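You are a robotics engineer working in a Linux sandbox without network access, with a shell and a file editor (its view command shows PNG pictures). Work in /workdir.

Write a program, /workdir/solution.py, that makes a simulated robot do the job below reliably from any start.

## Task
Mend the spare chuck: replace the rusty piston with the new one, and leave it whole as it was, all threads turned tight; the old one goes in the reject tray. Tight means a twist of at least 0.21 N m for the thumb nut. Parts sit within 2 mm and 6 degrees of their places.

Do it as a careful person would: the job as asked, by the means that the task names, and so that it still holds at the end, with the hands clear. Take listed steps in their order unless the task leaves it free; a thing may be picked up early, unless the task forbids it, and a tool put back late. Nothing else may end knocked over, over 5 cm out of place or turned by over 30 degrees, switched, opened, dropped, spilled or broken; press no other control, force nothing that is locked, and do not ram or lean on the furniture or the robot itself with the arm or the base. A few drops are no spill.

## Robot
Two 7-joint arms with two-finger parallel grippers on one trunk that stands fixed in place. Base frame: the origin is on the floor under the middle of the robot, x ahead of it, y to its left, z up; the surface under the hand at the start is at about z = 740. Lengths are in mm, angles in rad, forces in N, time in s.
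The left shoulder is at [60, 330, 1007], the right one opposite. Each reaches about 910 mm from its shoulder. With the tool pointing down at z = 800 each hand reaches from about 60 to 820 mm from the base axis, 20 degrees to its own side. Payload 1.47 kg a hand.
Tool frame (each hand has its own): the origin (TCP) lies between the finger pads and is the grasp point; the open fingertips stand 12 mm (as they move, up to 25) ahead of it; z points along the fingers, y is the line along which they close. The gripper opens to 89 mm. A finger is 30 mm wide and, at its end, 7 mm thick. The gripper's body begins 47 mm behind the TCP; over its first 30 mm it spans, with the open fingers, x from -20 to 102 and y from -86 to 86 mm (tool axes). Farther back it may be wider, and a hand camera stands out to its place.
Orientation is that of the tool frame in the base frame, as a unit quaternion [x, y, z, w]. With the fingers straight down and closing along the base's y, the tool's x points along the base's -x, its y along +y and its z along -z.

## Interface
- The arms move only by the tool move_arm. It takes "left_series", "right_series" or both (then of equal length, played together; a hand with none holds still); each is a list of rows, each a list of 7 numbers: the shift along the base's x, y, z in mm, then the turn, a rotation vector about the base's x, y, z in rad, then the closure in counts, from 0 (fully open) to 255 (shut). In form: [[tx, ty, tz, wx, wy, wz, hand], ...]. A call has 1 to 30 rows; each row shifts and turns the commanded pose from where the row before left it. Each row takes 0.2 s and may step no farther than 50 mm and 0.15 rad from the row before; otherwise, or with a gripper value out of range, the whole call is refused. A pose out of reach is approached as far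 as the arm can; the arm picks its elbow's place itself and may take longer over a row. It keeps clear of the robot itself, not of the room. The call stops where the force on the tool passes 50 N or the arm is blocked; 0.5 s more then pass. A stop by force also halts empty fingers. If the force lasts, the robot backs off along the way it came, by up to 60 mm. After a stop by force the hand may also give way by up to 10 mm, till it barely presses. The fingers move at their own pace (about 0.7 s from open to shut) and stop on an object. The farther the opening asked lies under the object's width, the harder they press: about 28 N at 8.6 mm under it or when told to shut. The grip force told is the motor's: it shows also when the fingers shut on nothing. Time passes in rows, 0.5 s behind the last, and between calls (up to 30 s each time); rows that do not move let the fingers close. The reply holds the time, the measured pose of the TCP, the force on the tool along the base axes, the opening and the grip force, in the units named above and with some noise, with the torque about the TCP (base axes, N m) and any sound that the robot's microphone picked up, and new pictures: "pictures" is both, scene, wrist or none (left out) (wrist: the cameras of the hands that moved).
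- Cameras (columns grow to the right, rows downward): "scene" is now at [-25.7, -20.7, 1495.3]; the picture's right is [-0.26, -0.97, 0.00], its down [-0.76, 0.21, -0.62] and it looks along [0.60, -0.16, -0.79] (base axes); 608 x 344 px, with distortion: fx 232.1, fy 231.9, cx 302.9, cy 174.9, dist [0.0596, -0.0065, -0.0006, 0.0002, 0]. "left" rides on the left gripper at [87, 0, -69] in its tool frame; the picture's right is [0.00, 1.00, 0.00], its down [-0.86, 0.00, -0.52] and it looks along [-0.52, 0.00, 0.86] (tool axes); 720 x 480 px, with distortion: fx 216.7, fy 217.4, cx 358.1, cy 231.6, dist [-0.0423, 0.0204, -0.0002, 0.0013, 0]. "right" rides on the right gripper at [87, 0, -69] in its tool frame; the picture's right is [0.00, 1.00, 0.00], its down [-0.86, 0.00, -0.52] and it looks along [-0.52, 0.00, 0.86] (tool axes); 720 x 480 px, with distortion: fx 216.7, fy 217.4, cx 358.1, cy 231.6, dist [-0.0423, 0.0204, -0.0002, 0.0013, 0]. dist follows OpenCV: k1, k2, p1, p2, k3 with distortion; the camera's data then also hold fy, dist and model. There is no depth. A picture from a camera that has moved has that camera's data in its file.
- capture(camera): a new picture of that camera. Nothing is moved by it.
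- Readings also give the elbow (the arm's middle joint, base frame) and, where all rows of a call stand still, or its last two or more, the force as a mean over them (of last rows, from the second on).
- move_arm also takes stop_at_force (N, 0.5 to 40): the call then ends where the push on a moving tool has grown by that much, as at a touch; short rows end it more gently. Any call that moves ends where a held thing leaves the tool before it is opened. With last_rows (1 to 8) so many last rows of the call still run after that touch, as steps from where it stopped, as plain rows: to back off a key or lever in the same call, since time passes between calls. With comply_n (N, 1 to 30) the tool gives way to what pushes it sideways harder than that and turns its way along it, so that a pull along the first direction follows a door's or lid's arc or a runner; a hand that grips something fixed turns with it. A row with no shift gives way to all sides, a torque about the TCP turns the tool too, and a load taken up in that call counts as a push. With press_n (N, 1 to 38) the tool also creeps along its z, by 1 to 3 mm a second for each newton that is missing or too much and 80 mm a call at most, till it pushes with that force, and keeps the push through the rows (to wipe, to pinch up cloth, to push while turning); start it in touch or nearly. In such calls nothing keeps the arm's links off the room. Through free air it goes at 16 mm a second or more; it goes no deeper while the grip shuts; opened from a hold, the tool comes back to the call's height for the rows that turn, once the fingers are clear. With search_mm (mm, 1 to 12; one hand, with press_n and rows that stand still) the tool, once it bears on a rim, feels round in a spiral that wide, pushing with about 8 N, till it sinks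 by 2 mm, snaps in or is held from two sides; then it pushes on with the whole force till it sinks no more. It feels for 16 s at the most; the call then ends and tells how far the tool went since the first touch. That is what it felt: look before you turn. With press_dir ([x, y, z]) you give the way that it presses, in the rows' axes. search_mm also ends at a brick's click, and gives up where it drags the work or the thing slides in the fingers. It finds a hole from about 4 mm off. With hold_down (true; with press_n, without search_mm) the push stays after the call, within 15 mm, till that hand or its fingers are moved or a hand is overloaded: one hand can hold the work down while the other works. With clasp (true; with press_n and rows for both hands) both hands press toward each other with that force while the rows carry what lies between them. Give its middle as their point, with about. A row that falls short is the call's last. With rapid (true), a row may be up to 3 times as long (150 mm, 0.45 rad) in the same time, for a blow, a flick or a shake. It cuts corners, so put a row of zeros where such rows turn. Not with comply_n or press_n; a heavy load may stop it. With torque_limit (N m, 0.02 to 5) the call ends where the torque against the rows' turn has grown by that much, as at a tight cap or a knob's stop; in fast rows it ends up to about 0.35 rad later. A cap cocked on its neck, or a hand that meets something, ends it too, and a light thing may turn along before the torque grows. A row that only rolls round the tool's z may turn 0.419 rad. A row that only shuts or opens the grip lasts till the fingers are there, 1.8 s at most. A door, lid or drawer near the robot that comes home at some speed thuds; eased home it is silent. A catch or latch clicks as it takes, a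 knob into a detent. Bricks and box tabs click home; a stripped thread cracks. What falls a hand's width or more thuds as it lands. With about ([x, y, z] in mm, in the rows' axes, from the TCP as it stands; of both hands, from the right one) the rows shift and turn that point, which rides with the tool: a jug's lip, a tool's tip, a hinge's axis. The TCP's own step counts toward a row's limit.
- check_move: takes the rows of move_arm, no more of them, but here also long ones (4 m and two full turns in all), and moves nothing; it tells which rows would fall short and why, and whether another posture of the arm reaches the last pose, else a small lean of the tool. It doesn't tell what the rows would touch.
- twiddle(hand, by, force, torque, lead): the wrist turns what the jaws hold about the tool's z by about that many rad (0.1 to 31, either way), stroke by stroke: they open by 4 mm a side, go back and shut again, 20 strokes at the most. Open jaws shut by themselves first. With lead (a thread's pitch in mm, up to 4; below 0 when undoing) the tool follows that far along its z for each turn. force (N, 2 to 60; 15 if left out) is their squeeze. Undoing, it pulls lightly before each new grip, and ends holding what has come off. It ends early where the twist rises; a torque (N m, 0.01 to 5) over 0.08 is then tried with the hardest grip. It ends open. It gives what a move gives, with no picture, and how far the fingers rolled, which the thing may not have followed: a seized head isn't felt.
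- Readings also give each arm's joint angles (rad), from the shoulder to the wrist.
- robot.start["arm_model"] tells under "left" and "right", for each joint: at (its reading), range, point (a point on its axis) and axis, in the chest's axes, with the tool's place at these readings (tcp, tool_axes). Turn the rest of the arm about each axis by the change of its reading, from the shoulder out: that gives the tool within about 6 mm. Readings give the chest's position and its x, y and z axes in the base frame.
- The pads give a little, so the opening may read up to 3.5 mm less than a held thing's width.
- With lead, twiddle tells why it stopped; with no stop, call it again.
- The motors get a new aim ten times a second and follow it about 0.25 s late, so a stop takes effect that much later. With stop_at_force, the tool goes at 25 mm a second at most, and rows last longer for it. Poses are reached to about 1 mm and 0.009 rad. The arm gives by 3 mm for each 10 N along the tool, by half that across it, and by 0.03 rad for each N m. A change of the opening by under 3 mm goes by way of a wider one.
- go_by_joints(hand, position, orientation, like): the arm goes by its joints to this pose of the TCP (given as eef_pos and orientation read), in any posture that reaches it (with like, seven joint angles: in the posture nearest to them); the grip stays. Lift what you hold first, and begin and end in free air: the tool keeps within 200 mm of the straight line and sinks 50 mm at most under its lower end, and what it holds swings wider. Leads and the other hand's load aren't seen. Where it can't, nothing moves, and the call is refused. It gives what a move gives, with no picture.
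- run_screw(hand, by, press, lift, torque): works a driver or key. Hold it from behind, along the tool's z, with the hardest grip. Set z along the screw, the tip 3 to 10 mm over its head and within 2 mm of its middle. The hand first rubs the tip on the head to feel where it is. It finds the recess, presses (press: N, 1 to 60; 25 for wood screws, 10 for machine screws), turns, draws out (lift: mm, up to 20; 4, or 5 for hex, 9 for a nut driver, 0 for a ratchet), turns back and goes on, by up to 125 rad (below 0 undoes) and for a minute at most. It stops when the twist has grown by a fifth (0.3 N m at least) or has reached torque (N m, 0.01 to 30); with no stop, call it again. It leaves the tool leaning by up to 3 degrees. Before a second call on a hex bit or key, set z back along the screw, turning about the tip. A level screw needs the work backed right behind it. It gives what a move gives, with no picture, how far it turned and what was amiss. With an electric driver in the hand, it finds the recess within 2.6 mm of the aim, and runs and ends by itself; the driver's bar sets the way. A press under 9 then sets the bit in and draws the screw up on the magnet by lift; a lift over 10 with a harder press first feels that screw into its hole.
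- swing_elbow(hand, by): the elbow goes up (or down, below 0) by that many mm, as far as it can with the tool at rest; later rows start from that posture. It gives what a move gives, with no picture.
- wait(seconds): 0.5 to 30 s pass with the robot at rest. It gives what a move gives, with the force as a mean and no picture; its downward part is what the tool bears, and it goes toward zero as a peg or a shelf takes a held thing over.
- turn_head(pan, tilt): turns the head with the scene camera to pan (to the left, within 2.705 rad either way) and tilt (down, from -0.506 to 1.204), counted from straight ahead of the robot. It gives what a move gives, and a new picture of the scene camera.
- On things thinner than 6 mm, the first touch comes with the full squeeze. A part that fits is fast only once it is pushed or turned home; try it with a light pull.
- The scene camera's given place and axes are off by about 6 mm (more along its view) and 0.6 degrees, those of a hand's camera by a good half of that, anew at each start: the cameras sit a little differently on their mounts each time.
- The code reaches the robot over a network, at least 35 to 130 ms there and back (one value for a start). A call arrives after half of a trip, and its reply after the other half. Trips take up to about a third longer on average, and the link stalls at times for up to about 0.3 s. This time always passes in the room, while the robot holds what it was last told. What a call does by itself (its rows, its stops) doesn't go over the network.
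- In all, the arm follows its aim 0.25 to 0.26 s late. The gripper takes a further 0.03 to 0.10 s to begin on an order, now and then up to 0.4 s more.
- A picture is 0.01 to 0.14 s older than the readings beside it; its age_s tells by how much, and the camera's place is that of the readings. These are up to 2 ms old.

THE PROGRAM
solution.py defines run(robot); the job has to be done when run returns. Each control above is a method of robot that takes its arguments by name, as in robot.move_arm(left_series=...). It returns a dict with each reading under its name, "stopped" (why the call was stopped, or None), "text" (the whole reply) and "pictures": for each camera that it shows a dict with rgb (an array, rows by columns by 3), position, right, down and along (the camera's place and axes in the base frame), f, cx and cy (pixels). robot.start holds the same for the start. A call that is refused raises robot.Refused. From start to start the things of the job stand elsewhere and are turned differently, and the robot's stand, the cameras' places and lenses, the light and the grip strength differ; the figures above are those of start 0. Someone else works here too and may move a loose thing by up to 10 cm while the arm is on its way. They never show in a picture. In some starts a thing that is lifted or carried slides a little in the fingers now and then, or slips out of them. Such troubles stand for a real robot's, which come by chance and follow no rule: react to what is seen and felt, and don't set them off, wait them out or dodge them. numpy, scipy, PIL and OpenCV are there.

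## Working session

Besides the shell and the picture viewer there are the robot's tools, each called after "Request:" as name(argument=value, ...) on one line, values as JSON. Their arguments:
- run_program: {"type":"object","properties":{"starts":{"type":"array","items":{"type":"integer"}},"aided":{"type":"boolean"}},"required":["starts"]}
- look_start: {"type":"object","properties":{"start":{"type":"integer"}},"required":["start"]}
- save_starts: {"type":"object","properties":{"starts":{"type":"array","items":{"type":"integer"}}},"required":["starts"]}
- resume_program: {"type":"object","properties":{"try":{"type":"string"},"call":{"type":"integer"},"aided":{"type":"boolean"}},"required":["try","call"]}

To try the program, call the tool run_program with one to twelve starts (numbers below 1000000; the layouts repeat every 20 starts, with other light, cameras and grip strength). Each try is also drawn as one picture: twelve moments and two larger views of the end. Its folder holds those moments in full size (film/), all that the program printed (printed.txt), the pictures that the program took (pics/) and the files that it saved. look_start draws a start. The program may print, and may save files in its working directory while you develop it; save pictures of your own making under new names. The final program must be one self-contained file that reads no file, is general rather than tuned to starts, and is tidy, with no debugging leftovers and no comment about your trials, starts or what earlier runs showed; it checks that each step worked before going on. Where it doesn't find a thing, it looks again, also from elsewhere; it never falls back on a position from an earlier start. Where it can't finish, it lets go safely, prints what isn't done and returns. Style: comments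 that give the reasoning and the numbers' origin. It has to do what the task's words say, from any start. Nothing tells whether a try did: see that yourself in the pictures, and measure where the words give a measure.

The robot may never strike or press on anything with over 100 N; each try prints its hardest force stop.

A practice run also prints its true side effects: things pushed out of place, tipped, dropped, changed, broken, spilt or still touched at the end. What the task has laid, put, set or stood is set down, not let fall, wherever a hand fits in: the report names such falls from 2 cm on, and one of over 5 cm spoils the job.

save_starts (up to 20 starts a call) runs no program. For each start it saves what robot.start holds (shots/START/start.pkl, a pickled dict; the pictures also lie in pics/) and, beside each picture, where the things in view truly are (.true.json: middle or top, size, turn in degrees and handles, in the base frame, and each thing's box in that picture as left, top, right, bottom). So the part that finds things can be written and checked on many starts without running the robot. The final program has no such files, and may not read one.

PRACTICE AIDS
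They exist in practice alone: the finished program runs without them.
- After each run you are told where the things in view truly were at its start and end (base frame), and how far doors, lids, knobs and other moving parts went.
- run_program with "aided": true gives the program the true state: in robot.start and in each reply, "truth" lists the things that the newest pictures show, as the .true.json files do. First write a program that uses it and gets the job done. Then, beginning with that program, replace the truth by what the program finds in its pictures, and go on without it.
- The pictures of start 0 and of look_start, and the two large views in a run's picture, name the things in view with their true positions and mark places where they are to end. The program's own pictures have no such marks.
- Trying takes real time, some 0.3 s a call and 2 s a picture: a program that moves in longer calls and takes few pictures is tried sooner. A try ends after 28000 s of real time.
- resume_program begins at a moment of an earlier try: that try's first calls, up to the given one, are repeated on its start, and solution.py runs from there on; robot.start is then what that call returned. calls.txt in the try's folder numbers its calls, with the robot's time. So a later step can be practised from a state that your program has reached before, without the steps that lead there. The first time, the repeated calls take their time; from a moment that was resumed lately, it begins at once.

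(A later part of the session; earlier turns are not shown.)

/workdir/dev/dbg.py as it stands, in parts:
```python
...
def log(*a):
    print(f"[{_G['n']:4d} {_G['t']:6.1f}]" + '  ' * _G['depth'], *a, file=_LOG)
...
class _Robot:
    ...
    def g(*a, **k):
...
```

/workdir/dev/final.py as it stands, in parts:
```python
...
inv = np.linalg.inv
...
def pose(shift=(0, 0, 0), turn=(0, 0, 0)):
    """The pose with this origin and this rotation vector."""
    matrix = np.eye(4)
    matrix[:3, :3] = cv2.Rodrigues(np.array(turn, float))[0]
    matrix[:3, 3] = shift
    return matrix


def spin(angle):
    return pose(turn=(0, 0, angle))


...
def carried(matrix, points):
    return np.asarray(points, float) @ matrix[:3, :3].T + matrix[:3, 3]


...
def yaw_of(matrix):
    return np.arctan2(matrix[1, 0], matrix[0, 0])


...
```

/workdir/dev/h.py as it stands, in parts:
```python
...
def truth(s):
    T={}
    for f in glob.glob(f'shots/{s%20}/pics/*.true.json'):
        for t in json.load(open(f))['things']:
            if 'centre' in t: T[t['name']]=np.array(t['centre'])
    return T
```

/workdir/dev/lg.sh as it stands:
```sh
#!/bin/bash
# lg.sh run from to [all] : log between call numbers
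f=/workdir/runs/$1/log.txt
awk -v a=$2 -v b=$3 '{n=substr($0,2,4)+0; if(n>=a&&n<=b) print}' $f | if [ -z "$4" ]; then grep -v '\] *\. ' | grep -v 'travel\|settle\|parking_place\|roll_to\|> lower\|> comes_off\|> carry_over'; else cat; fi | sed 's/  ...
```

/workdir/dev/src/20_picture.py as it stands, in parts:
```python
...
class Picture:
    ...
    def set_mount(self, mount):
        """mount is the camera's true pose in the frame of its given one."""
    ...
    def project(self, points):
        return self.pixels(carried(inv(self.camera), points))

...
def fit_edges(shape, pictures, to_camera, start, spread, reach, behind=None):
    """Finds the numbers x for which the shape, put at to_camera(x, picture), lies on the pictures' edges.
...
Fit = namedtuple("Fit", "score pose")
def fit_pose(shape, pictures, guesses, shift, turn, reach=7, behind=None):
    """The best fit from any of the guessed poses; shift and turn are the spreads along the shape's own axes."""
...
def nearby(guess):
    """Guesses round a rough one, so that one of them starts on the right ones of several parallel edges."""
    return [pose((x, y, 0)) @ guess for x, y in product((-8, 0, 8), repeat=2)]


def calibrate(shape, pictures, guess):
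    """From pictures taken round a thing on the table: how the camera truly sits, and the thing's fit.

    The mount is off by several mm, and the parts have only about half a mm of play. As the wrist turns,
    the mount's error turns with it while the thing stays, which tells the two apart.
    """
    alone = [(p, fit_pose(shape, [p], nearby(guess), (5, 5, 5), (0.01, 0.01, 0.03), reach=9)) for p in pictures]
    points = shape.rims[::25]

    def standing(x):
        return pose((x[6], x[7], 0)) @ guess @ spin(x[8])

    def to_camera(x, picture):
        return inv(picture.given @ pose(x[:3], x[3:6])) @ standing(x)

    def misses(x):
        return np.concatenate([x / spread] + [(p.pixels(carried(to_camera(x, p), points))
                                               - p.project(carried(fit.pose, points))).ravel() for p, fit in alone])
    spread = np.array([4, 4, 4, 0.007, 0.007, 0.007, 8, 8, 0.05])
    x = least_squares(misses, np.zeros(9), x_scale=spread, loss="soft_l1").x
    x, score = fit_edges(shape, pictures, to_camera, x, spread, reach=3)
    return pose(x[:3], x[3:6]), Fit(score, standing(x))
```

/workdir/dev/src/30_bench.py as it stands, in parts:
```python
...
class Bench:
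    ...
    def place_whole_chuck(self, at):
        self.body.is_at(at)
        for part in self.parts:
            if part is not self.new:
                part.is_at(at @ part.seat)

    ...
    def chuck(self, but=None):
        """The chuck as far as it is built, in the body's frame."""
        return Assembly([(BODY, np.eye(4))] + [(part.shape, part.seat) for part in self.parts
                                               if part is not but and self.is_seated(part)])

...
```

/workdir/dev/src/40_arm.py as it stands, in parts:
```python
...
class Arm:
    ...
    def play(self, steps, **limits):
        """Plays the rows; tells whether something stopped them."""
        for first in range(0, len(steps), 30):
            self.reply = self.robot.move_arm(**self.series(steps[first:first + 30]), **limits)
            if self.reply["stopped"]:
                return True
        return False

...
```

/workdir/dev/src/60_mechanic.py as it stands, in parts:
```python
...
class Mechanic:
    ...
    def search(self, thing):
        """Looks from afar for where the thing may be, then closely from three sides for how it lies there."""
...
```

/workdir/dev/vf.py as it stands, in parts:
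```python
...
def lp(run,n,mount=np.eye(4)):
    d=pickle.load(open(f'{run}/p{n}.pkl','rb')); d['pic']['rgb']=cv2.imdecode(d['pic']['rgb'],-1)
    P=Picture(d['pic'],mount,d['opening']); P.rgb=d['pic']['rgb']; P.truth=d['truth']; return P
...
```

```bash
cd /workdir && W=220 dev/lg.sh 014_start10 0 46; echo ======; W=220 dev/lg.sh 014_start14 0 36
```

```text
[ 0 0.0] > survey 
[ 0 0.0] FIT0 BODY 6 [pic1] 9 score 0.58 (557.5,94.2,748.0 tilt 0.0 yaw 89.8) moved [ 7.16 -8.02 7.98] 
[ 7 16.2] FIT1 BODY 6 [pic4] 9 score 0.67 (560.0,98.3,740.0 tilt 0.0 yaw 89.7) moved [ 8.8 -10.53 0.04] 
[ 15 32.3] FIT2 BODY 6 [pic6] 9 score 0.66 (560.3,99.1,740.4 tilt 0.5 yaw 89.6) moved [ 9.63 -10.85 0.41] 
[ 15 32.3] FIT3 BODY 6 [pic7] 9 score 0.59 (561.8,99.4,740.5 tilt 1.1 yaw 89.8) moved [ 9.93 -12.26 0.5 ] 
[ 15 32.3] FIT4 BODY 6 [pic8] 9 score 0.66 (561.1,99.3,739.4 tilt 0.7 yaw 89.8) moved [ 9.8 -11.56 -0.64] 
[ 15 32.3] FIT5 BODY 6 [pic9] 9 score 0.66 (560.8,99.0,739.6 tilt 0.2 yaw 89.8) moved [ 9.49 -11.26 -0.38] 
[ 15 32.3] FIT6 BODY 6 [pic10] 9 score 0.28 (555.9,103.6,736.6 tilt 1.6 yaw 89.3) moved [14.08 -6.43 -3.37] 
[ 15 32.3] < calibrate [pic6,pic7,pic8,..5] (557.5,97.5,740.0 tilt 0.0 yaw 90.0) = [(1.2,2.5,0.6 tilt 0.4 yaw 1.4),fit 0.43 (560.4,100.4,740.0 tilt 0.0 yaw 88.5)] cpu 10.0
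[ 15 32.3] < sightings reject tray [pic4,pic5,pic6] = [(535.0,-152.5,740.0 tilt 0.0 yaw 90.0)] 
[ 15 32.3] FIT7 TRAY 1 [pic4,pic5,pic6] 1 score 0.45 (532.8,-148.4,740.0 tilt 0.0 yaw 88.7) moved [ 4.06 2.19 -0. ] | reject tr err [-2.2 1.6 0.2] tilt 0
[ 15 32.3] < sightings new piston [pic4,pic5,pic6] = [(472.5,152.5,740.0 tilt 0.0 yaw 0.0),(910.0,440.0,740.0 tilt 0.0 yaw 0.0),(545.0,-560.0,740.0 tilt 0.0 yaw 0.0),..8] 
[ 15 32.3] FIT8 PISTON 1 [pic4,pic5,pic6] 8 score 0.38 (471.6,152.1,740.0 tilt 0.0 yaw -0.0) moved [-0.94 -0.37 0. ] | new pisto err [ 1.6 3.1 -0.8] tilt 0
[ 15 32.3] > take_off thumb nut
[ 15 32.3] > pick_up thumb nut [(450.0,80.0,740.0 tilt 0.0 yaw 88.5)..36]
[ 15 32.3] < choose_grip [left,right] thumb nut [(450.0,80.0,740.0 tilt 0.0 yaw 88.5)..36] = [left,(558.8,40.5,790.0 tilt 0.0 yaw -81.5),(-0.0,0.0,28.9 tilt 180.0 yaw 180.0)] 
[ 17 46.4] FIT9 NUT 1 [pic11] 1 score 0.20 (559.3,40.2,790.0 tilt 0.0 yaw -81.5) moved [0.36 0.45 0. ] | thumb nut err [-0.7 0.2 0.6] tilt 0
[ 17 46.4] SETBACK the thumb nut is not where it was expected
[ 17 46.4] > recover 
[ 19 48.0] > search thumb nut
[ 25 60.2] < sightings thumb nut [pic12,pic13,pic14] = [(565.0,40.0,740.0 tilt 0.0 yaw 0.0),(457.5,-560.0,740.0 tilt 0.0 yaw 0.0),(900.0,-395.0,740.0 tilt 0.0 yaw 0.0),..8] 
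[ 31 70.9] < sightings thumb nut [pic15,pic16,pic17] = [(560.0,40.0,740.0 tilt 0.0 yaw 0.0),(200.0,-247.5,740.0 tilt 0.0 yaw 0.0),(845.0,-225.0,740.0 tilt 0.0 yaw 0.0),..8] 
[ 31 70.9] FIT10 NUT 1 [pic15,pic16,pic17] 18 score 0.49 (562.0,39.6,792.4 tilt 1.6 yaw -0.0) moved [ 1.97 -0.43 2.58] | thumb nut err [ 1.7 -0.5 2.9] tilt 0
[ 31 70.9] FIT11 NUT 1 [pic15,pic16,pic17] 1 score 0.48 (561.4,39.4,792.4 tilt 0.0 yaw -0.0) moved [-0.61 -0.14 0. ] | thumb nut err [ 1.4 -0.6 2.9] tilt 0
[ 31 70.9] < recognise thumb nut [pic15,pic16,pic17] (565.0,40.0,740.0 tilt 0.0 yaw 0.0) = True cpu 1.5
[ 31 70.9] > take_off thumb nut
[ 31 70.9] > pick_up thumb nut [(450.0,80.0,740.0 tilt 0.0 yaw -0.0)..36]
[ 31 70.9] < choose_grip [left,right] thumb nut [(450.0,80.0,740.0 tilt 0.0 yaw -0.0)..36] = [left,(561.4,39.4,792.4 tilt 0.0 yaw -80.0),(-0.0,0.0,28.9 tilt 180.0 yaw 180.0)] 
[ 33 75.0] FIT12 NUT 1 [pic18] 1 score 0.57 (562.0,39.1,792.4 tilt 0.0 yaw -80.0) moved [ 0.47 0.59 -0. ] | thumb nut err [ 2. -0.9 2.9] tilt 0
[ 44 85.7] FIT13 NUT 1 [pic19] 1 score 0.47 (561.6,39.2,792.4 tilt 0.0 yaw -80.0) moved [-0.17 -0.44 -0. ] | thumb nut err [ 1.6 -0.8 2.9] tilt 0
[ 45 87.5] SETBACK the thumb nut sticks
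[ 45 87.5] > recover 
======
[ 0 0.0] > survey 
[ 0 0.0] FIT0 BODY 6 [pic1] 9 score 0.64 (565.7,-55.7,741.1 tilt 0.0 yaw 90.1) moved [ 4.77 -16.15 1.13] 
[ 7 18.1] FIT1 BODY 6 [pic4] 9 score 0.70 (553.1,-49.8,739.1 tilt 0.0 yaw 90.1) moved [ 8.16 -11.07 -0.93] 
[ 15 34.6] FIT2 BODY 6 [pic6] 9 score 0.76 (553.7,-51.4,737.2 tilt 0.9 yaw 90.0) moved [ 6.57 -11.7 -2.79] 
[ 15 34.6] FIT3 BODY 6 [pic7] 9 score 0.73 (553.8,-50.3,738.3 tilt 0.6 yaw 90.1) moved [ 7.72 -11.77 -1.67] 
[ 15 34.6] FIT4 BODY 6 [pic8] 9 score 0.63 (560.0,-42.8,737.9 tilt 0.6 yaw 90.1) moved [ 15.21 -18. -2.14] 
[ 15 34.6] FIT5 BODY 6 [pic9] 9 score 0.24 (554.6,-44.1,728.4 tilt 1.3 yaw 90.2) moved [ 13.89 -12.59 -11.56] 
[ 15 34.6] FIT6 BODY 6 [pic10] 9 score 0.73 (562.6,-55.8,738.2 tilt 0.4 yaw 90.0) moved [ 2.22 -20.58 -1.76] 
[ 15 34.6] < calibrate [pic6,pic7,pic8,..5] (550.0,-50.0,740.0 tilt 0.0 yaw 90.0) = [(-0.3,2.1,-0.4 tilt 1.1 yaw -1.1),fit 0.51 (559.7,-47.5,740.0 tilt 0.0 yaw 91.4)] cpu 10.9
[ 15 34.6] < sightings reject tray [pic4,pic5,pic6] = [(545.0,-302.5,740.0 tilt 0.0 yaw 90.0)] 
[ 15 34.6] FIT7 TRAY 1 [pic4,pic5,pic6] 1 score 0.57 (540.8,-298.9,740.0 tilt 0.0 yaw 91.1) moved [3.58 4.22 0. ] | reject tr err [5.8 1.1 0.3] tilt 0
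[ 15 34.6] < sightings new piston [pic4,pic5,pic6] = [(415.0,110.0,740.0 tilt 0.0 yaw 0.0),(912.5,317.5,740.0 tilt 0.0 yaw 0.0),(900.0,360.0,740.0 tilt 0.0 yaw 0.0),..8] 
[ 15 34.6] FIT8 PISTON 1 [pic4,pic5,pic6] 8 score 0.47 (415.3,108.0,740.0 tilt 0.0 yaw -0.0) moved [ 0.3 -2.03 0. ] | new pisto err [-4.7 -1. -0.7] tilt 0
[ 15 34.6] > take_off thumb nut
[ 15 34.6] > pick_up thumb nut [(440.0,-40.0,740.0 tilt 0.0 yaw 91.4)..36]
[ 15 34.6] < choose_grip [right,left] thumb nut [(440.0,-40.0,740.0 tilt 0.0 yaw 91.4)..36] = [right,(561.1,-107.5,790.0 tilt 0.0 yaw 81.4),(-0.0,0.0,28.9 tilt 180.0 yaw 180.0)] 
[ 17 49.9] FIT9 NUT 1 [pic11] 1 score 0.31 (561.1,-109.7,790.0 tilt 0.0 yaw 81.4) moved [-2.11 -0.27 -0. ] | thumb nut err [1.1 0.3 0.5] tilt 0
[ 17 49.9] SETBACK the thumb nut is not where it was expected
[ 17 49.9] > recover 
[ 19 51.5] > search thumb nut
[ 25 63.8] < sightings thumb nut [pic12,pic13,pic14] = [(562.5,-107.5,740.0 tilt 0.0 yaw 0.0),(837.5,-180.0,740.0 tilt 0.0 yaw 0.0),(942.5,-560.0,740.0 tilt 0.0 yaw 0.0),..8] 
[ 31 74.6] < sightings thumb nut [pic15,pic16,pic17] = [(560.0,-110.0,740.0 tilt 0.0 yaw 0.0),(850.0,-162.5,740.0 tilt 0.0 yaw 0.0),(200.0,225.0,740.0 tilt 0.0 yaw 0.0),..8] 
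[ 31 74.6] FIT10 NUT 1 [pic15,pic16,pic17] 18 score 0.65 (560.4,-109.7,786.7 tilt 0.6 yaw -0.0) moved [ 0.38 0.3 -2.26] | thumb nut err [ 0.4 0.2 -2.7] tilt 0
[ 31 74.6] FIT11 NUT 1 [pic15,pic16,pic17] 1 score 0.65 (560.4,-109.9,786.7 tilt 0.0 yaw -0.0) moved [-0.02 -0.18 0. ] | thumb nut err [ 0.4 0.1 -2.7] tilt 0
[ 31 74.6] < recognise thumb nut [pic15,pic16,pic17] (562.5,-107.5,740.0 tilt 0.0 yaw 0.0) = True cpu 1.6
[ 31 74.6] > take_off thumb nut
[ 31 74.6] > pick_up thumb nut [(440.0,-40.0,740.0 tilt 0.0 yaw -0.0)..36]
[ 31 74.6] < choose_grip [right,left] thumb nut [(440.0,-40.0,740.0 tilt 0.0 yaw -0.0)..36] = [right,(560.4,-109.9,786.7 tilt 0.0 yaw 80.0),(-0.0,0.0,32.9 tilt 180.0 yaw 180.0)] 
[ 33 78.9] FIT12 NUT 1 [pic18] 1 score 0.64 (561.3,-109.7,786.7 tilt 0.0 yaw 80.0) moved [ 0.31 -0.88 -0. ] | thumb nut err [ 1.3 0.3 -2.7] tilt 0
```

```bash
cd /workdir && cat dev/vf.py dev/ed.py dev/t23.py
```

```text
# vf.py run fit... : overlay of fits
exec(open('/workdir/dev/h.py').read())
def lp(run,n,mount=np.eye(4)):
    d=pickle.load(open(f'{run}/p{n}.pkl','rb')); d['pic']['rgb']=cv2.imdecode(d['pic']['rgb'],-1)
    P=Picture(d['pic'],mount,d['opening']); P.rgb=d['pic']['rgb']; P.truth=d['truth']; return P
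def getfit(run,i):
    f=pickle.load(open(f'{run}/fits.pkl','rb'))[i]
    sh=Assembly([(globals()[n],at) for n,at in f['members']]) if len(f['members'])>1 else globals()[f['members'][0][0]]
    return f,sh,[lp(run,n,m) for n,m in f['pics']]
if __name__=='__main__':
    ims=[]
    for a in sys.argv[1:]:
        if '_' in a: run='runs/'+a; continue
        f,sh,Ps=getfit(run,int(a))
        for P in Ps:
            im=draw(P,sh,f['pose'],4,pad=25); k=min(1,500/max(im.shape[:2])); im=cv2.resize(im,None,fx=k,fy=k,interpolation=cv2.INTER_AREA)
            cv2.putText(im,f"{run[5:]} {a} {f['score']:.2f}",(3,14),0,.5,(255,255,0),1); ims.append(im)
        T=P.truth
        if T:
            T=[t for t in (T if isinstance(T,list) else T['things']) if 'centre' in t]
            c=carried(f['pose'],(0,0,sh.rims[:,2].max()/2))
            if T:
                t=min(T,key=lambda t:norm(t['centre']-c)); print(a,c,round(np.degrees(tilt_of(f['pose'])),1),'| truth',t['name'],t['centre'],t['tilt'],t['foot_top_z'])
    sheet(ims,min(4,len(ims)))
def sub(f,a,b):
    import glob
    f=glob.glob(f'/workdir/dev/src/{f}*')[0] if '/' not in f else f
    s=open(f).read(); assert s.count(a)==1,(f,a[:80],s.count(a)); open(f,'w').write(s.replace(a,b))

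def between(f,a,b,new):
    import glob
    f=glob.glob(f'/workdir/dev/src/{f}*')[0]; s=open(f).read(); i=s.index(a); j=s.index(b,i); open(f,'w').write(s[:i]+new+s[j:])
import sys; sys.argv=['x']
exec(open('dev/vf.py').read().split("if __name__")[0])
for s in range(6):
    run=f'runs/012_start{s}'; F=pickle.load(open(run+'/fits.pkl','rb'))
    for i,f in enumerate(F):
        if f['members'][0][0]=='PISTON' and abs(f['guess'][2,3]-760)<.01 and len(f['pics'])==1:
            f,sh,Ps=getfit(run,i); c=truth(s)['chuck cover']; B=Assembly([(BODY,pose((c[0],c[1],740))@spin(np.pi/2))])
            print(s,i,round(Ps[0].opening),f['guess'][:2,3]-c[:2],end=' ')
            for r in (7,3,2,1.5):
                g=fit_pose(sh,Ps,[f['guess']],(3,3,0),(0,0,0),r,B); print('|',round(g.score,2),(g.pose[:2,3]-c[:2]).round(1),end=' ')
            print()
```

```bash
cd /workdir && cat dev/h.py; for r in runs/009* runs/012* runs/013* runs/014*; do python3 - "$r" <<'E'
import sys,re
r=sys.argv[1]; L=open(r+'/log.txt').read().split('\n')
for i,l in enumerate(L):
    if '< calibrate' in l:
        print(r[5:],[re.search(r'score (\S+)',x).group(1) for x in L[i-5:i] if 'score' in x], re.sub(' +',' ',l.split('calibrate')[1])[:190])
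E
done
```

```text
import sys,pickle,glob,time,json
for f in sorted(glob.glob('/workdir/dev/src/*.py')): exec(compile(open(f).read(),f,'exec'))
from PIL import Image
np.set_printoptions(precision=2,suppress=True,linewidth=160)
def load(f,mount=np.eye(4),h='left'):
    d=pickle.load(open(f,'rb')); P=Picture(d['pic'],mount,d['state'][h+'_opening'] if 'state' in d else None); P.d=d; P.rgb=d['pic']['rgb']
    T=d['truth'] if isinstance(d['truth'],list) else d['truth']['things']; P.T={t['name']:t for t in T if 'centre' in t}; return P
def draw(P,shape,T,sc=3,box=None,pad=15):
    tc=inv(P.camera)@T; pts,_=shape.edges(inv(tc)[:3,3]); px=P.pixels(carried(tc,pts))
    if box is None: box=[*np.maximum(px.min(0)-pad,0).astype(int),*(px.max(0)+pad).astype(int)]
    x0,y0,x1,y1=box; a=(255*(P.rgb/255.)**0.7).astype(np.uint8); a=np.where((cv2.Canny(P.clear*255,50,50)>0)[...,None],np.uint8([255,0,255]),a)
    a=cv2.resize(a[y0:y1,x0:x1],None,fx=sc,fy=sc,interpolation=cv2.INTER_CUBIC)
    for u in px: cv2.circle(a,(int(round((u[0]-x0+.5)*sc-.5)),int(round((u[1]-y0+.5)*sc-.5))),1,(0,255,0),-1)
    return np.ascontiguousarray(a[::-1,::-1])
def sheet(ims,cols,out='pics/a.png'):
    h=max(a.shape[0] for a in ims); w=max(a.shape[1] for a in ims); M=np.zeros((h*((len(ims)+cols-1)//cols),w*cols,3),np.uint8)
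    for i,a in enumerate(ims): M[i//cols*h:i//cols*h+a.shape[0],i%cols*w:i%cols*w+a.shape[1]]=a
    Image.fromarray(M).save(out)
def truth(s):
    T={}
    for f in glob.glob(f'shots/{s%20}/pics/*.true.json'):
        for t in json.load(open(f))['things']:
            if 'centre' in t: T[t['name']]=np.array(t['centre'])
    return T
012_start0 ['0.63', '0.59', '0.43', '0.60', '0.61']  [pic6,pic7,pic8,..5] (605.0,-2.5,740.0 tilt 0.0 yaw 90.0) = [(1.9,1.1,-0.3 tilt 0.1 yaw -0.0),fit 0.59 (610.3,0.3,740.0 tilt 0.0 yaw 89.8)] cpu 8.6
012_start1 ['0.69', '0.60', '0.64', '0.66', '0.62']  [pic6,pic7,pic8,..5] (557.5,50.0,740.0 tilt 0.0 yaw 90.0) = [(1.2,2.1,2.7 tilt 0.4 yaw -0.2),fit 0.61 (560.3,50.2,740.0 tilt 0.0 yaw 90.0)] cpu 8.8
012_start2 ['0.71', '0.61', '0.68', '0.74', '0.67']  [pic6,pic7,pic8,..5] (560.0,100.0,740.0 tilt 0.0 yaw 90.0) = [(1.9,-2.7,-1.5 tilt 0.0 yaw -0.3),fit 0.67 (559.4,99.9,740.0 tilt 0.0 yaw 90.0)] cpu 9.1
012_start3 ['0.63', '0.59', '0.65', '0.62', '0.64']  [pic6,pic7,pic8,..5] (605.0,100.0,740.0 tilt 0.0 yaw 90.0) = [(-2.2,1.7,5.1 tilt 0.2 yaw 0.3),fit 0.61 (610.0,99.1,740.0 tilt 0.0 yaw 90.0)] cpu 9.1
012_start4 ['0.69', '0.59', '0.68', '0.71', '0.62']  [pic6,pic7,pic8,..5] (565.0,100.0,740.0 tilt 0.0 yaw 90.0) = [(2.3,-2.7,-5.0 tilt 0.4 yaw 0.2),fit 0.64 (560.7,100.0,740.0 tilt 0.0 yaw 90.0)] cpu 9.0
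012_start5 ['0.62', '0.60', '0.44', '0.60', '0.61']  [pic6,pic7,pic8,..5] (605.0,-2.5,740.0 tilt 0.0 yaw 90.0) = [(2.0,0.7,1.7 tilt 0.2 yaw 0.0),fit 0.59 (609.8,0.2,740.0 tilt 0.0 yaw 89.8)] cpu 9.1
012_start5 ['0.60', '0.57', '0.66', '0.70', '0.58']  [pic46,pic47,pic48,..5] (609.8,0.2,740.0 tilt 0.0 yaw 89.8) = [(-0.2,0.0,3.4 tilt 0.1 yaw -0.3),fit 0.59 (610.5,-0.8,740.0 tilt 0.0 yaw 89.9)] 
014_start0 ['0.63', '0.60', '0.42', '0.59', '0.62']  [pic6,pic7,pic8,..5] (605.0,-2.5,740.0 tilt 0.0 yaw 90.0) = [(1.8,0.8,-0.3 tilt 0.1 yaw 0.0),fit 0.59 (610.3,0.4,740.0 tilt 0.0 yaw 89.8)] cpu 10.8
014_start1 ['0.69', '0.58', '0.63', '0.67', '0.62']  [pic6,pic7,pic8,..5] (557.5,50.0,740.0 tilt 0.0 yaw 90.0) = [(0.9,1.9,2.8 tilt 0.3 yaw -0.3),fit 0.62 (560.3,50.3,740.0 tilt 0.0 yaw 90.0)] cpu 10.3
014_start10 ['0.66', '0.59', '0.66', '0.66', '0.28']  [pic6,pic7,pic8,..5] (557.5,97.5,740.0 tilt 0.0 yaw 90.0) = [(1.2,2.5,0.6 tilt 0.4 yaw 1.4),fit 0.43 (560.4,100.4,740.0 tilt 0.0 yaw 88.5)] cpu 10.0
014_start11 ['0.56', '0.54', '0.58', '0.58', '0.48']  [pic6,pic7,pic8,..5] (607.5,50.0,740.0 tilt 0.0 yaw 90.0) = [(0.4,1.1,-5.1 tilt 0.2 yaw -0.2),fit 0.55 (610.5,49.1,740.0 tilt 0.0 yaw 90.0)] cpu 10.9
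014_start12 ['0.73', '0.64', '0.67', '0.71', '0.64']  [pic6,pic7,pic8,..5] (607.5,0.0,740.0 tilt 0.0 yaw 90.0) = [(-1.6,-0.7,6.2 tilt 0.0 yaw 0.1),fit 0.66 (610.6,-0.2,740.0 tilt 0.0 yaw 90.0)] cpu 10.7
014_start13 ['0.65', '0.56', '0.65', '0.69', '0.65']  [pic6,pic7,pic8,..5] (660.0,50.0,740.0 tilt 0.0 yaw 90.0) = [(-1.0,-1.6,-3.8 tilt 0.4 yaw 0.2),fit 0.63 (659.4,50.1,740.0 tilt 0.0 yaw 89.8)] cpu 9.9
014_start14 ['0.76', '0.73', '0.63', '0.24', '0.73']  [pic6,pic7,pic8,..5] (550.0,-50.0,740.0 tilt 0.0 yaw 90.0) = [(-0.3,2.1,-0.4 tilt 1.1 yaw -1.1),fit 0.51 (559.7,-47.5,740.0 tilt 0.0 yaw 91.4)] cpu 10.9
014_start5 ['0.61', '0.61', '0.54', '0.61', '0.62']  [pic6,pic7,pic8,..5] (605.0,-2.5,740.0 tilt 0.0 yaw 90.0) = [(2.3,0.8,1.7 tilt 0.2 yaw 0.0),fit 0.59 (609.8,0.2,740.0 tilt 0.0 yaw 89.7)] cpu 10.3
014_start5 ['0.60', '0.56', '0.66', '0.70', '0.60']  [pic33,pic34,pic35,..5] (609.8,0.2,740.0 tilt 0.0 yaw 89.7) = [(-0.2,-0.4,3.7 tilt 0.1 yaw -0.4),fit 0.60 (610.6,-0.7,740.0 tilt 0.0 yaw 90.0)] cpu 1.5
014_start6 ['0.66', '0.57', '0.65', '0.66', '0.62']  [pic6,pic7,pic8,..5] (605.0,97.5,740.0 tilt 0.0 yaw 90.0) = [(1.7,-0.3,-2.8 tilt 0.4 yaw -0.1),fit 0.62 (609.9,100.0,740.0 tilt 0.0 yaw 90.1)] cpu 10.9
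014_start7 ['0.69', '0.62', '0.66', '0.71', '0.69']  [pic6,pic7,pic8,..5] (607.5,-5.0,740.0 tilt 0.0 yaw 90.0) = [(5.3,-0.8,5.2 tilt 0.2 yaw -0.1),fit 0.67 (610.9,-0.4,740.0 tilt 0.0 yaw 89.8)] cpu 10.8
014_start8 ['0.64', '0.60', '0.61', '0.64', '0.66']  [pic6,pic7,pic8,..5] (607.5,155.0,740.0 tilt 0.0 yaw 90.0) = [(-2.0,-0.2,1.2 tilt 0.5 yaw 0.1),fit 0.61 (610.5,150.5,740.0 tilt 0.0 yaw 90.2)] cpu 10.7
014_start9 ['0.66', '0.59', '0.66', '0.64', '0.69']  [pic6,pic7,pic8,..5] (555.0,150.0,740.0 tilt 0.0 yaw 90.0) = [(-1.8,-0.2,2.5 tilt 0.3 yaw 0.1),fit 0.62 (559.9,149.5,740.0 tilt 0.0 yaw 89.9)] cpu 10.0Traceback (most recent call last):
  File "<stdin>", line 2, in <module>
FileNotFoundError: [Errno 2] No such file or directory: 'runs/009_start1/log.txt'
Traceback (most recent call last):
  File "<stdin>", line 2, in <module>
FileNotFoundError: [Errno 2] No such file or directory: 'runs/009_start11/log.txt'
Traceback (most recent call last):
  File "<stdin>", line 2, in <module>
FileNotFoundError: [Errno 2] No such file or directory: 'runs/009_start13/log.txt'
Traceback (most recent call last):
  File "<stdin>", line 2, in <module>
FileNotFoundError: [Errno 2] No such file or directory: 'runs/009_start14/log.txt'
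Traceback (most recent call last):
  File "<stdin>", line 2, in <module>
FileNotFoundError: [Errno 2] No such file or directory: 'runs/009_start2/log.txt'
Traceback (most recent call last):
  File "<stdin>", line 2, in <module>
FileNotFoundError: [Errno 2] No such file or directory: 'runs/009_start3/log.txt'
Traceback (most recent call last):
  File "<stdin>", line 2, in <module>
FileNotFoundError: [Errno 2] No such file or directory: 'runs/009_start4/log.txt'
Traceback (most recent call last):
  File "<stdin>", line 2, in <module>
FileNotFoundError: [Errno 2] No such file or directory: 'runs/009_start5/log.txt'
Traceback (most recent call last):
  File "<stdin>", line 2, in <module>
FileNotFoundError: [Errno 2] No such file or directory: 'runs/009_start6/log.txt'
Traceback (most recent call last):
  File "<stdin>", line 2, in <module>
FileNotFoundError: [Errno 2] No such file or directory: 'runs/009_start7/log.txt'
Traceback (most recent call last):
  File "<stdin>", line 2, in <module>
FileNotFoundError: [Errno 2] No such file or directory: 'runs/009_start8/log.txt'
Traceback (most recent call last):
  File "<stdin>", line 2, in <module>
FileNotFoundError: [Errno 2] No such file or directory: 'runs/009_start9/log.txt'
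Traceback (most recent call last):
  File "<stdin>", line 2, in <module>
FileNotFoundError: [Errno 2] No such file or directory: 'runs/013_start3/log.txt'
```

```bash
cd /workdir && python3 - <<'E'
exec(open('dev/ed.py').read())
f='/workdir/dev/src/20_picture.py'; s=open(f).read(); i=s.index('def calibrate(')
s=s[:i]+'''def calibrate(shape, pictures, guess):
    """From pictures taken round a thing on the table: how the camera truly sits, and the thing's fit.

    The mount is off by several mm, and the parts have only about half a mm of play. As the wrist turns,
    the mount's error turns with it while the thing stays, which tells the two apart. The fit's score
    is that of the picture that agrees least.
    """
    x, spread = np.zeros(9), np.array([4, 4, 4, 0.007, 0.007, 0.007, 8, 8, 0.05])
    points = shape.rims[::25]

    def standing(x):
        return pose((x[6], x[7], 0)) @ guess @ spin(x[8])

    def to_camera(x, picture):
        return inv(picture.given @ pose(x[:3], x[3:6])) @ standing(x)

    def misses(x, seen):
        return np.concatenate([x / spread] + [(p.pixels(carried(to_camera(x, p), points)) - pixels).ravel()
                                              for p, pixels in seen])
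    # Each picture is first fitted by itself. One that catches the wrong edges sits out the first round.
    for _ in range(2):
        fits = [fit_pose(shape, [p], nearby(standing(x)), (5, 5, 5), (0.01, 0.01, 0.03), reach=9) for p in pictures]
        seen = [(p, p.project(carried(fit.pose, points))) for p, fit in zip(pictures, fits)
                if fit.score >= 0.75 * max(other.score for other in fits)]
        x = least_squares(misses, x, x_scale=spread, loss="soft_l1", args=(seen,)).x
        x = fit_edges(shape, pictures, to_camera, x, spread, reach=3)[0]
        for picture in pictures:
            picture.set_mount(pose(x[:3], x[3:6]))
    scores = [fit_pose(shape, [p], [standing(x)], (0.1, 0.1, 0.1), (0, 0, 0), reach=1.5).score for p in pictures]
    return pose(x[:3], x[3:6]), Fit(min(scores), standing(x))

'''
open(f,'w').write(s)
E
cat > dev/t24.py <<'E'
import sys,re; args=sys.argv[1:]; sys.argv=['x']
exec(open('dev/vf.py').read().split("if __name__")[0])
from multiprocessing import Pool
cv2.setNumThreads(1)
def one(a):
    run,k=a; s=int(run.split('start')[1]); c=truth(s)['chuck cover']; rng=np.random.default_rng(k*100+s)
    l=[l for l in open(run+'/log.txt') if '< calibrate' in l][0]; g=re.search(r'\] \((\S+),(\S+),740',l).groups()
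    guess=pose((float(g[0]),float(g[1]),740))@spin(np.pi/2)
    if k: guess=pose((*(c[:2]+rng.normal(0,6,2)),740))@spin(np.pi/2+rng.normal(0,.03))
    Ps=[lp(run,n) for n in range(6,11)]; t=time.process_time()
    m,f=calibrate(Bench_chuck,Ps,guess)
    return f"{run[5:]:12s} {k} guess {guess[:2,3]-c[:2]} score {f.score:.2f} err {f.pose[:2,3]-c[:2]} yaw {np.degrees(yaw_of(f.pose)):.2f} mount {m[:3,3]} {time.process_time()-t:.0f}s"
b=Bench(); b.place_whole_chuck(np.eye(4)); Bench_chuck=b.chuck()
runs=sorted(glob.glob('runs/014*'))+['runs/012_start%d'%i for i in (2,3,4)]
with Pool() as p:
    for r in p.imap(one,[(r,k) for r in runs for k in range(int(args[0]))]): print(r)
E
nproc; OMP_NUM_THREADS=1 timeout 570 python3 dev/t24.py 2
```

```text
2
014_start0   0 guess [-5.  -2.5] score 0.58 err [0.3  0.35] yaw 89.77 mount [ 1.73  1.02 -0.58] 17s
014_start0   1 guess [-6.95  1.74] score 0.58 err [0.3  0.35] yaw 89.77 mount [ 1.73  1.02 -0.6 ] 16s
014_start1   0 guess [-2.5  0. ] score 0.58 err [0.33 0.27] yaw 90.03 mount [0.89 1.88 2.79] 16s
014_start1   1 guess [ -4.74 -12.21] score 0.58 err [0.32 0.27] yaw 90.02 mount [0.9  1.89 2.78] 17s
014_start10  0 guess [-2.5 -2.5] score 0.56 err [ 0.92 -0.79] yaw 89.97 mount [-0.64 -0.33 -0.17] 16s
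014_start10  1 guess [1.51 0.82] score 0.56 err [ 0.92 -0.79] yaw 89.97 mount [-0.65 -0.33 -0.16] 17s
014_start11  0 guess [-2.5  0. ] score 0.48 err [ 0.43 -0.9 ] yaw 90.02 mount [ 0.46  1.23 -5.11] 16s
014_start11  1 guess [-1.84 -5.03] score 0.48 err [ 0.42 -0.9 ] yaw 90.01 mount [ 0.44  1.24 -5.12] 17s
014_start12  0 guess [-2.5  0. ] score 0.62 err [ 0.58 -0.23] yaw 89.97 mount [-1.55 -0.73  6.25] 16s
014_start12  1 guess [-7.98  5.63] score 0.62 err [ 0.58 -0.23] yaw 89.98 mount [-1.57 -0.74  6.24] 17s
014_start13  0 guess [0. 0.] score 0.55 err [-0.58  0.08] yaw 89.81 mount [-0.99 -1.6  -3.83] 16s
014_start13  1 guess [9.56 3.17] score 0.55 err [-0.59  0.09] yaw 89.82 mount [-0.95 -1.69 -3.84] 16s
014_start14  0 guess [-10.   0.] score 0.57 err [0.58 0.35] yaw 90.09 mount [2.58 5.1  1.53] 16s
014_start14  1 guess [-5.11  1.28] score 0.58 err [0.58 0.35] yaw 90.09 mount [2.58 5.11 1.54] 16s
014_start5   0 guess [-5.  -2.5] score 0.52 err [-0.21  0.16] yaw 89.74 mount [2.3  0.91 1.7 ] 16s
014_start5   1 guess [-0.38  7.5 ] score 0.52 err [-0.21  0.16] yaw 89.73 mount [2.28 0.87 1.69] 15s
014_start6   0 guess [-5.  -2.5] score 0.55 err [-0.12  0.05] yaw 90.09 mount [ 1.66 -0.31 -2.8 ] 15s
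014_start6   1 guess [5.3  1.95] score 0.55 err [-0.12  0.05] yaw 90.09 mount [ 1.68 -0.31 -2.8 ] 16s
014_start7   0 guess [-2.5 -5. ] score 0.63 err [ 0.85 -0.4 ] yaw 89.75 mount [ 5.22 -0.81  5.23] 15s
014_start7   1 guess [  2.28 -11.33] score 0.62 err [ 0.85 -0.39] yaw 89.76 mount [ 5.22 -0.81  5.24] 16s
014_start8   0 guess [-2.5  5. ] score 0.57 err [0.5  0.44] yaw 90.16 mount [-2.   -0.14  1.18] 16s
014_start8   1 guess [17.55  0.31] score 0.57 err [0.5  0.45] yaw 90.16 mount [-2.   -0.17  1.18] 15s
014_start9   0 guess [-5.  0.] score 0.58 err [-0.15 -0.54] yaw 89.91 mount [-1.78 -0.25  2.49] 16s
014_start9   1 guess [5.   6.71] score 0.58 err [-0.14 -0.54] yaw 89.92 mount [-1.76 -0.24  2.48] 16s
012_start2   0 guess [0. 0.] score 0.60 err [-0.64 -0.05] yaw 89.99 mount [ 1.96 -2.74 -1.47] 15s
012_start2   1 guess [ 3.75 12.99] score 0.60 err [-0.64 -0.05] yaw 89.99 mount [ 1.95 -2.75 -1.45] 16s
012_start3   0 guess [-5.  0.] score 0.57 err [ 0.02 -0.88] yaw 89.97 mount [-2.16  1.72  5.08] 16s
012_start3   1 guess [ 6.62 -7.68] score 0.57 err [ 0.02 -0.89] yaw 89.96 mount [-2.17  1.71  5.07] 16s
012_start4   0 guess [5. 0.] score 0.58 err [0.69 0.03] yaw 90.03 mount [ 2.35 -2.72 -4.96] 15s
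012_start4   1 guess [3.37 3.36] score 0.58 err [0.69 0.02] yaw 90.03 mount [ 2.37 -2.72 -4.95] 16s
```

```bash
cd /workdir && W=230 dev/lg.sh 014_start8 152 170 all | tail -42; echo ====; W=230 dev/lg.sh 014_start6 149 153 all; W=230 dev/lg.sh 014_start6 335 338 all
```

```text
[ 152 296.7] . l 1 [0. 0. 0. 0. 0. 0.] -> [509.1, 50.5, 775.8] F [0.28, 0.03, -0.01] M [-0.02, 0.0, 0.02] op 46.6 0.0 J7 2.705 
[ 153 298.5] . l 6 [ 0. 0. 76.2 0. 0. 0. ] -> [508.9, 50.5, 853.2] F [0.1, 0.7, 0.5] M [0.03, 0.02, -0.02] op 46.6 0.1 J7 2.632 
[ 154 299.8] . l 1 [0. 0. 0. 0. 0. 0.] -> [509.0, 50.6, 853.0] F [-0.04, -0.17, -0.06] M [0.04, 0.0, 0.0] op 89.0 0.1 J7 2.632 
[ 155 300.8] . l 2 [0. 0. 0. 0. 0. 0.] {'pictures': 'wrist'} -> [509.0, 50.6, 853.0] F [0.22, 0.19, 0.19] M [0.0, 0.02, -0.02] op 89.0 0.1 J7 2.632 
[ 155 300.8] FIT40 SPRING 1 [pic26] 1 score 0.67 (509.9,50.6,740.0 tilt 0.0 yaw -89.8) moved [-0.63 -0.12 0. ] | disc spri err [0.9 1.6 0. ] tilt 0
[ 155 300.8] > reject rusty piston
[ 155 300.8] > pick_up rusty piston [(585.7,-100.2,744.0 tilt 0.0 yaw 90.2)..324]
[ 155 300.8] < parking_place rusty piston = (500.0,270.0,740.0 tilt 0.0 yaw 90.2) 
[ 155 300.8] < choose_grip [left,right] rusty piston [(585.7,-100.2,744.0 tilt 0.0 yaw 90.2)..324] = [left,(610.5,150.5,760.0 tilt 0.0 yaw -69.8),(-0.0,0.0,48.4 tilt 180.0 yaw 180.0)] 
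[ 155 300.8] > travel (610.5,150.5,852.0 tilt 180.0 yaw 110.2)
[ 156 303.2] . l 7 [101.5 99.85 -1. 0. 0. 0.35] -> [612.0, 151.1, 851.8] F [-0.8, 0.0, -0.6] M [0.01, 0.03, 0.03] op 89.0 0.1 J7 2.679 
[ 157 304.6] . l 1 [0. 0. 0. 0. 0. 0.] -> [611.7, 150.7, 850.9] F [-0.09, -0.05, 0.07] M [0.02, 0.03, 0.03] op 28.0 0.0 J7 2.681 
[ 158 305.4] . l 1 [-1.2 -0.25 0. 0. -0. 0. ] -> [610.4, 150.6, 851.6] F [-0.2, -0.9, 0.5] M [0.01, 0.0, 0.01] op 28.0 0.0 J7 2.683 
[ 159 307.9] . l 9 [ 0. 0. -43.23 0. 0. 0. ] {'stop_at_force': 5} -> [609.2, 149.2, 807.8] F [-0.2, 0.3, 0.4] M [-0.03, 0.0, -0.01] op 28.0 0.1 J7 2.717 
[ 159 307.9] > settle left (610.5,150.5,808.4 tilt 180.0 yaw 110.2)
[ 160 308.8] . l 1 [ 0.91 0.88 0.4 0. -0. 0. ] -> [610.3, 151.0, 808.2] F [0.0, -0.3, 0.1] M [-0.02, 0.0, 0.01] op 28.0 0.0 J7 2.728 
[ 161 309.6] . l 1 [ 0.14 -0.38 0.12 0. 0. -0. ] -> [610.4, 150.9, 808.2] F [0.5, 0.0, -0.1] M [0.0, 0.0, 0.02] op 28.0 0.0 J7 2.723 
[ 162 310.4] . l 1 [ 0.07 -0.31 0.12 -0. 0. 0. ] -> [610.8, 150.0, 808.6] F [-0.2, 0.2, 1.1] M [-0.02, 0.02, 0.01] op 28.0 0.1 J7 2.716 
[ 163 311.3] . l 1 [-0.21 0.32 -0.16 0. -0. 0. ] -> [610.7, 150.2, 808.7] F [-0.2, 0.1, -0.3] M [0.04, 0.0, -0.06] op 28.0 0.2 J7 2.714 
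[ 164 312.3] . l 1 [0. 0. 0. 0. 0. 0.] -> [610.7, 150.2, 808.7] F [0.23, -0.19, -0.05] M [0.01, -0.01, -0.02] op 14.1 28.1 J7 2.723 
[ 165 313.3] . l 2 [0. 0. 0. 0. 0. 0.] {'pictures': 'wrist'} -> [610.7, 150.2, 808.7] F [0.14, 0.01, -0.04] M [0.01, 0.02, -0.02] op 14.1 27.8 J7 2.723 
[ 165 313.3] FIT41 PISTON 1 [pic27] 1 score 0.59 (611.1,151.0,760.0 tilt 0.0 yaw -69.8) moved [-0.31 0.79 -0. ] | rusty pis err [ 0.1 1. -0.8] tilt 0
[ 166 315.2] . l 6 [ 0. 0. 23. 0. 0. 0.] {'stop_at_force': 20} -> [610.8, 151.1, 831.5] F [-0.2, 0.6, -2.8] M [0.03, 0.0, 0.01] op 14.1 27.7 J7 2.707 
[ 166 315.2] > carry_over [(585.7,-100.2,744.0 tilt 0.0 yaw 90.2)..324] 55 0.330
[ 166 315.2] > travel (585.0,-100.8,843.7 tilt 179.8 yaw 90.6)
[ 167 318.8] . l 18 [ -25.8 -251.9 12.2 0. -0. -0.35] -> [589.3, -48.6, 858.6] F [-0.1, -0.9, -1.1] M [0.06, -0.03, 0.01] op 14.1 28.0 J7 2.8 
[ 167 318.8] SETBACK the hand did not get where it was sent
[ 167 318.8] > recover 
[ 167 318.8] > park 
[ 167 318.8] < parking_place rusty piston = (500.0,270.0,740.0 tilt 0.0 yaw -69.8) 
[ 167 318.8] > carry_over [(500.0,270.0,740.0 tilt 0.0 yaw -69.8)..36] 55 1.100
[ 167 318.8] > travel (499.7,269.1,843.7 tilt 179.8 yaw 120.5)
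[ 168 323.8] . l 21 [-89.59 317.72 -14.9 0. 0. 0.45] -> [500.1, 270.7, 842.7] F [0.2, 0.37, -1.5] M [0.02, 0.01, 0.01] op 14.1 28.0 J7 3.047 
[ 168 323.8] < carry_over = (500.0,270.0,740.0 tilt 0.0 yaw -59.8) 
[ 168 323.8] > set_down (500.0,270.0,740.0 tilt 0.0 yaw -59.8)
[ 169 324.9] . l 2 [0. 0. 0. 0. 0. 0.] {'pictures': 'wrist'} -> [500.2, 270.6, 842.8] F [-0.32, 0.04, -1.93] M [0.0, 0.02, 0.02] op 14.1 28.8 J7 3.047 
[ 169 324.9] IN HAND rusty piston ['42:0.60', '43:0.37', '44:0.24', '45:0.40', '46:0.40'] (-0.6,0.8,-48.7 tilt 0.2 yaw -0.4) -> (-0.6,0.7,-48.0 tilt 0.2 yaw -0.4) | rusty pis err [0.2 0.4 0.1] tilt 0
[ 169 324.9] > lower (499.8,269.2,788.0 tilt 179.8 yaw 120.5) 5
[ 170 329.1] . l 23 [ 0. 0. -64.82 0. 0. 0. ] {'stop_at_force': 5} -> [500.8, 270.7, 788.6] F [0.4, -0.2, -0.8] M [0.0, 0.02, 0.0] op 14.1 28.1 J7 3.06 stopped in row 17 (left hand): the force on the tool changed by as much as was
[ 170 329.1] < lower = 0.625 
[ 170 329.1] > let_go rusty piston (500.0,270.0,740.0 tilt 0.0 yaw -59.8)
====
[ 149 283.5] . l 9 [199.58 20.55 0.7 0. 0. 0.17] -> [611.0, 98.5, 850.1] F [0.3, -0.1, 0.4] M [-0.02, -0.01, 0.02] op 88.3 0.0 J7 1.759 
[ 150 284.4] . l 2 [0. 0. 0. 0. 0. 0.] {'pictures': 'wrist'} -> [611.0, 98.4, 850.3] F [0.12, -0.03, 0.12] M [-0.01, 0.05, -0.03] op 88.3 0.1 J7 1.761 
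[ 150 284.4] FIT33 SPRING 1 [pic23] 1 score 0.68 (609.7,100.4,772.0 tilt 0.0 yaw -79.9) moved [-0.41 -0.16 0. ] | disc spri err [-0.3 0.4 0. ] tilt 0
[ 151 285.6] . l 1 [0. 0. 0. 0. 0. 0.] -> [611.0, 98.4, 850.3] F [-0.04, -0.19, 0.02] M [0.01, 0.01, 0.02] op 47.3 0.1 J7 1.761 
[ 152 286.4] . l 1 [-1.35 2.02 0. -0. -0. 0. ] -> [609.2, 100.7, 850.4] F [-0.1, 0.4, 0.4] M [0.02, 0.02, 0.01] op 47.3 0.1 J7 1.756 
[ 153 288.7] . l 9 [ 0. 0. -42.71 0. 0. 0. ] {'stop_at_force': 5} -> [609.1, 102.3, 811.1] F [-0.4, 0.9, -0.2] M [-0.01, 0.01, 0.02] op 47.3 0.0 J7 1.731 
[ 153 288.7] SETBACK the fingers met something over the spring pack
[ 153 288.7] > recover 
[ 335 577.8] . l 2 [0. 0. 0. 0. 0. 0.] {'pictures': 'wrist'} -> [507.6, 153.7, 851.6] F [-0.11, 0.26, 0.25] M [0.01, 0.03, 0.01] op 89.1 0.1 J7 1.892 
[ 335 577.8] FIT87 NUT 1 [pic53] 1 score 0.61 (508.6,152.5,740.0 tilt 0.0 yaw -79.9) moved [-0.48 0.02 -0. ] | thumb nut err [-1.4 0.5 0.5] tilt 0
[ 336 579.0] . l 1 [0. 0. 0. 0. 0. 0.] -> [507.6, 153.7, 851.6] F [0.35, -0.08, 0.25] M [0.02, -0.02, 0.02] op 44.2 0.1 J7 1.892 
[ 337 579.8] . l 1 [ 1.01 -1.19 0. 0. -0. 0. ] -> [509.5, 151.7, 851.3] F [-0.6, 0.1, 0.0] M [0.0, 0.02, -0.01] op 44.2 0.0 J7 1.899 
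[ 338 583.8] . l 17 [ 0. 0. -82.4 0. 0. 0. ] {'stop_at_force': 5} -> [510.7, 150.0, 772.0] F [-0.5, 0.1, -0.2] M [-0.03, 0.01, 0.03] op 44.2 0.0 J7 1.765 
[ 338 583.8] SETBACK the fingers met something over the thumb nut
[ 338 583.8] > recover 
```

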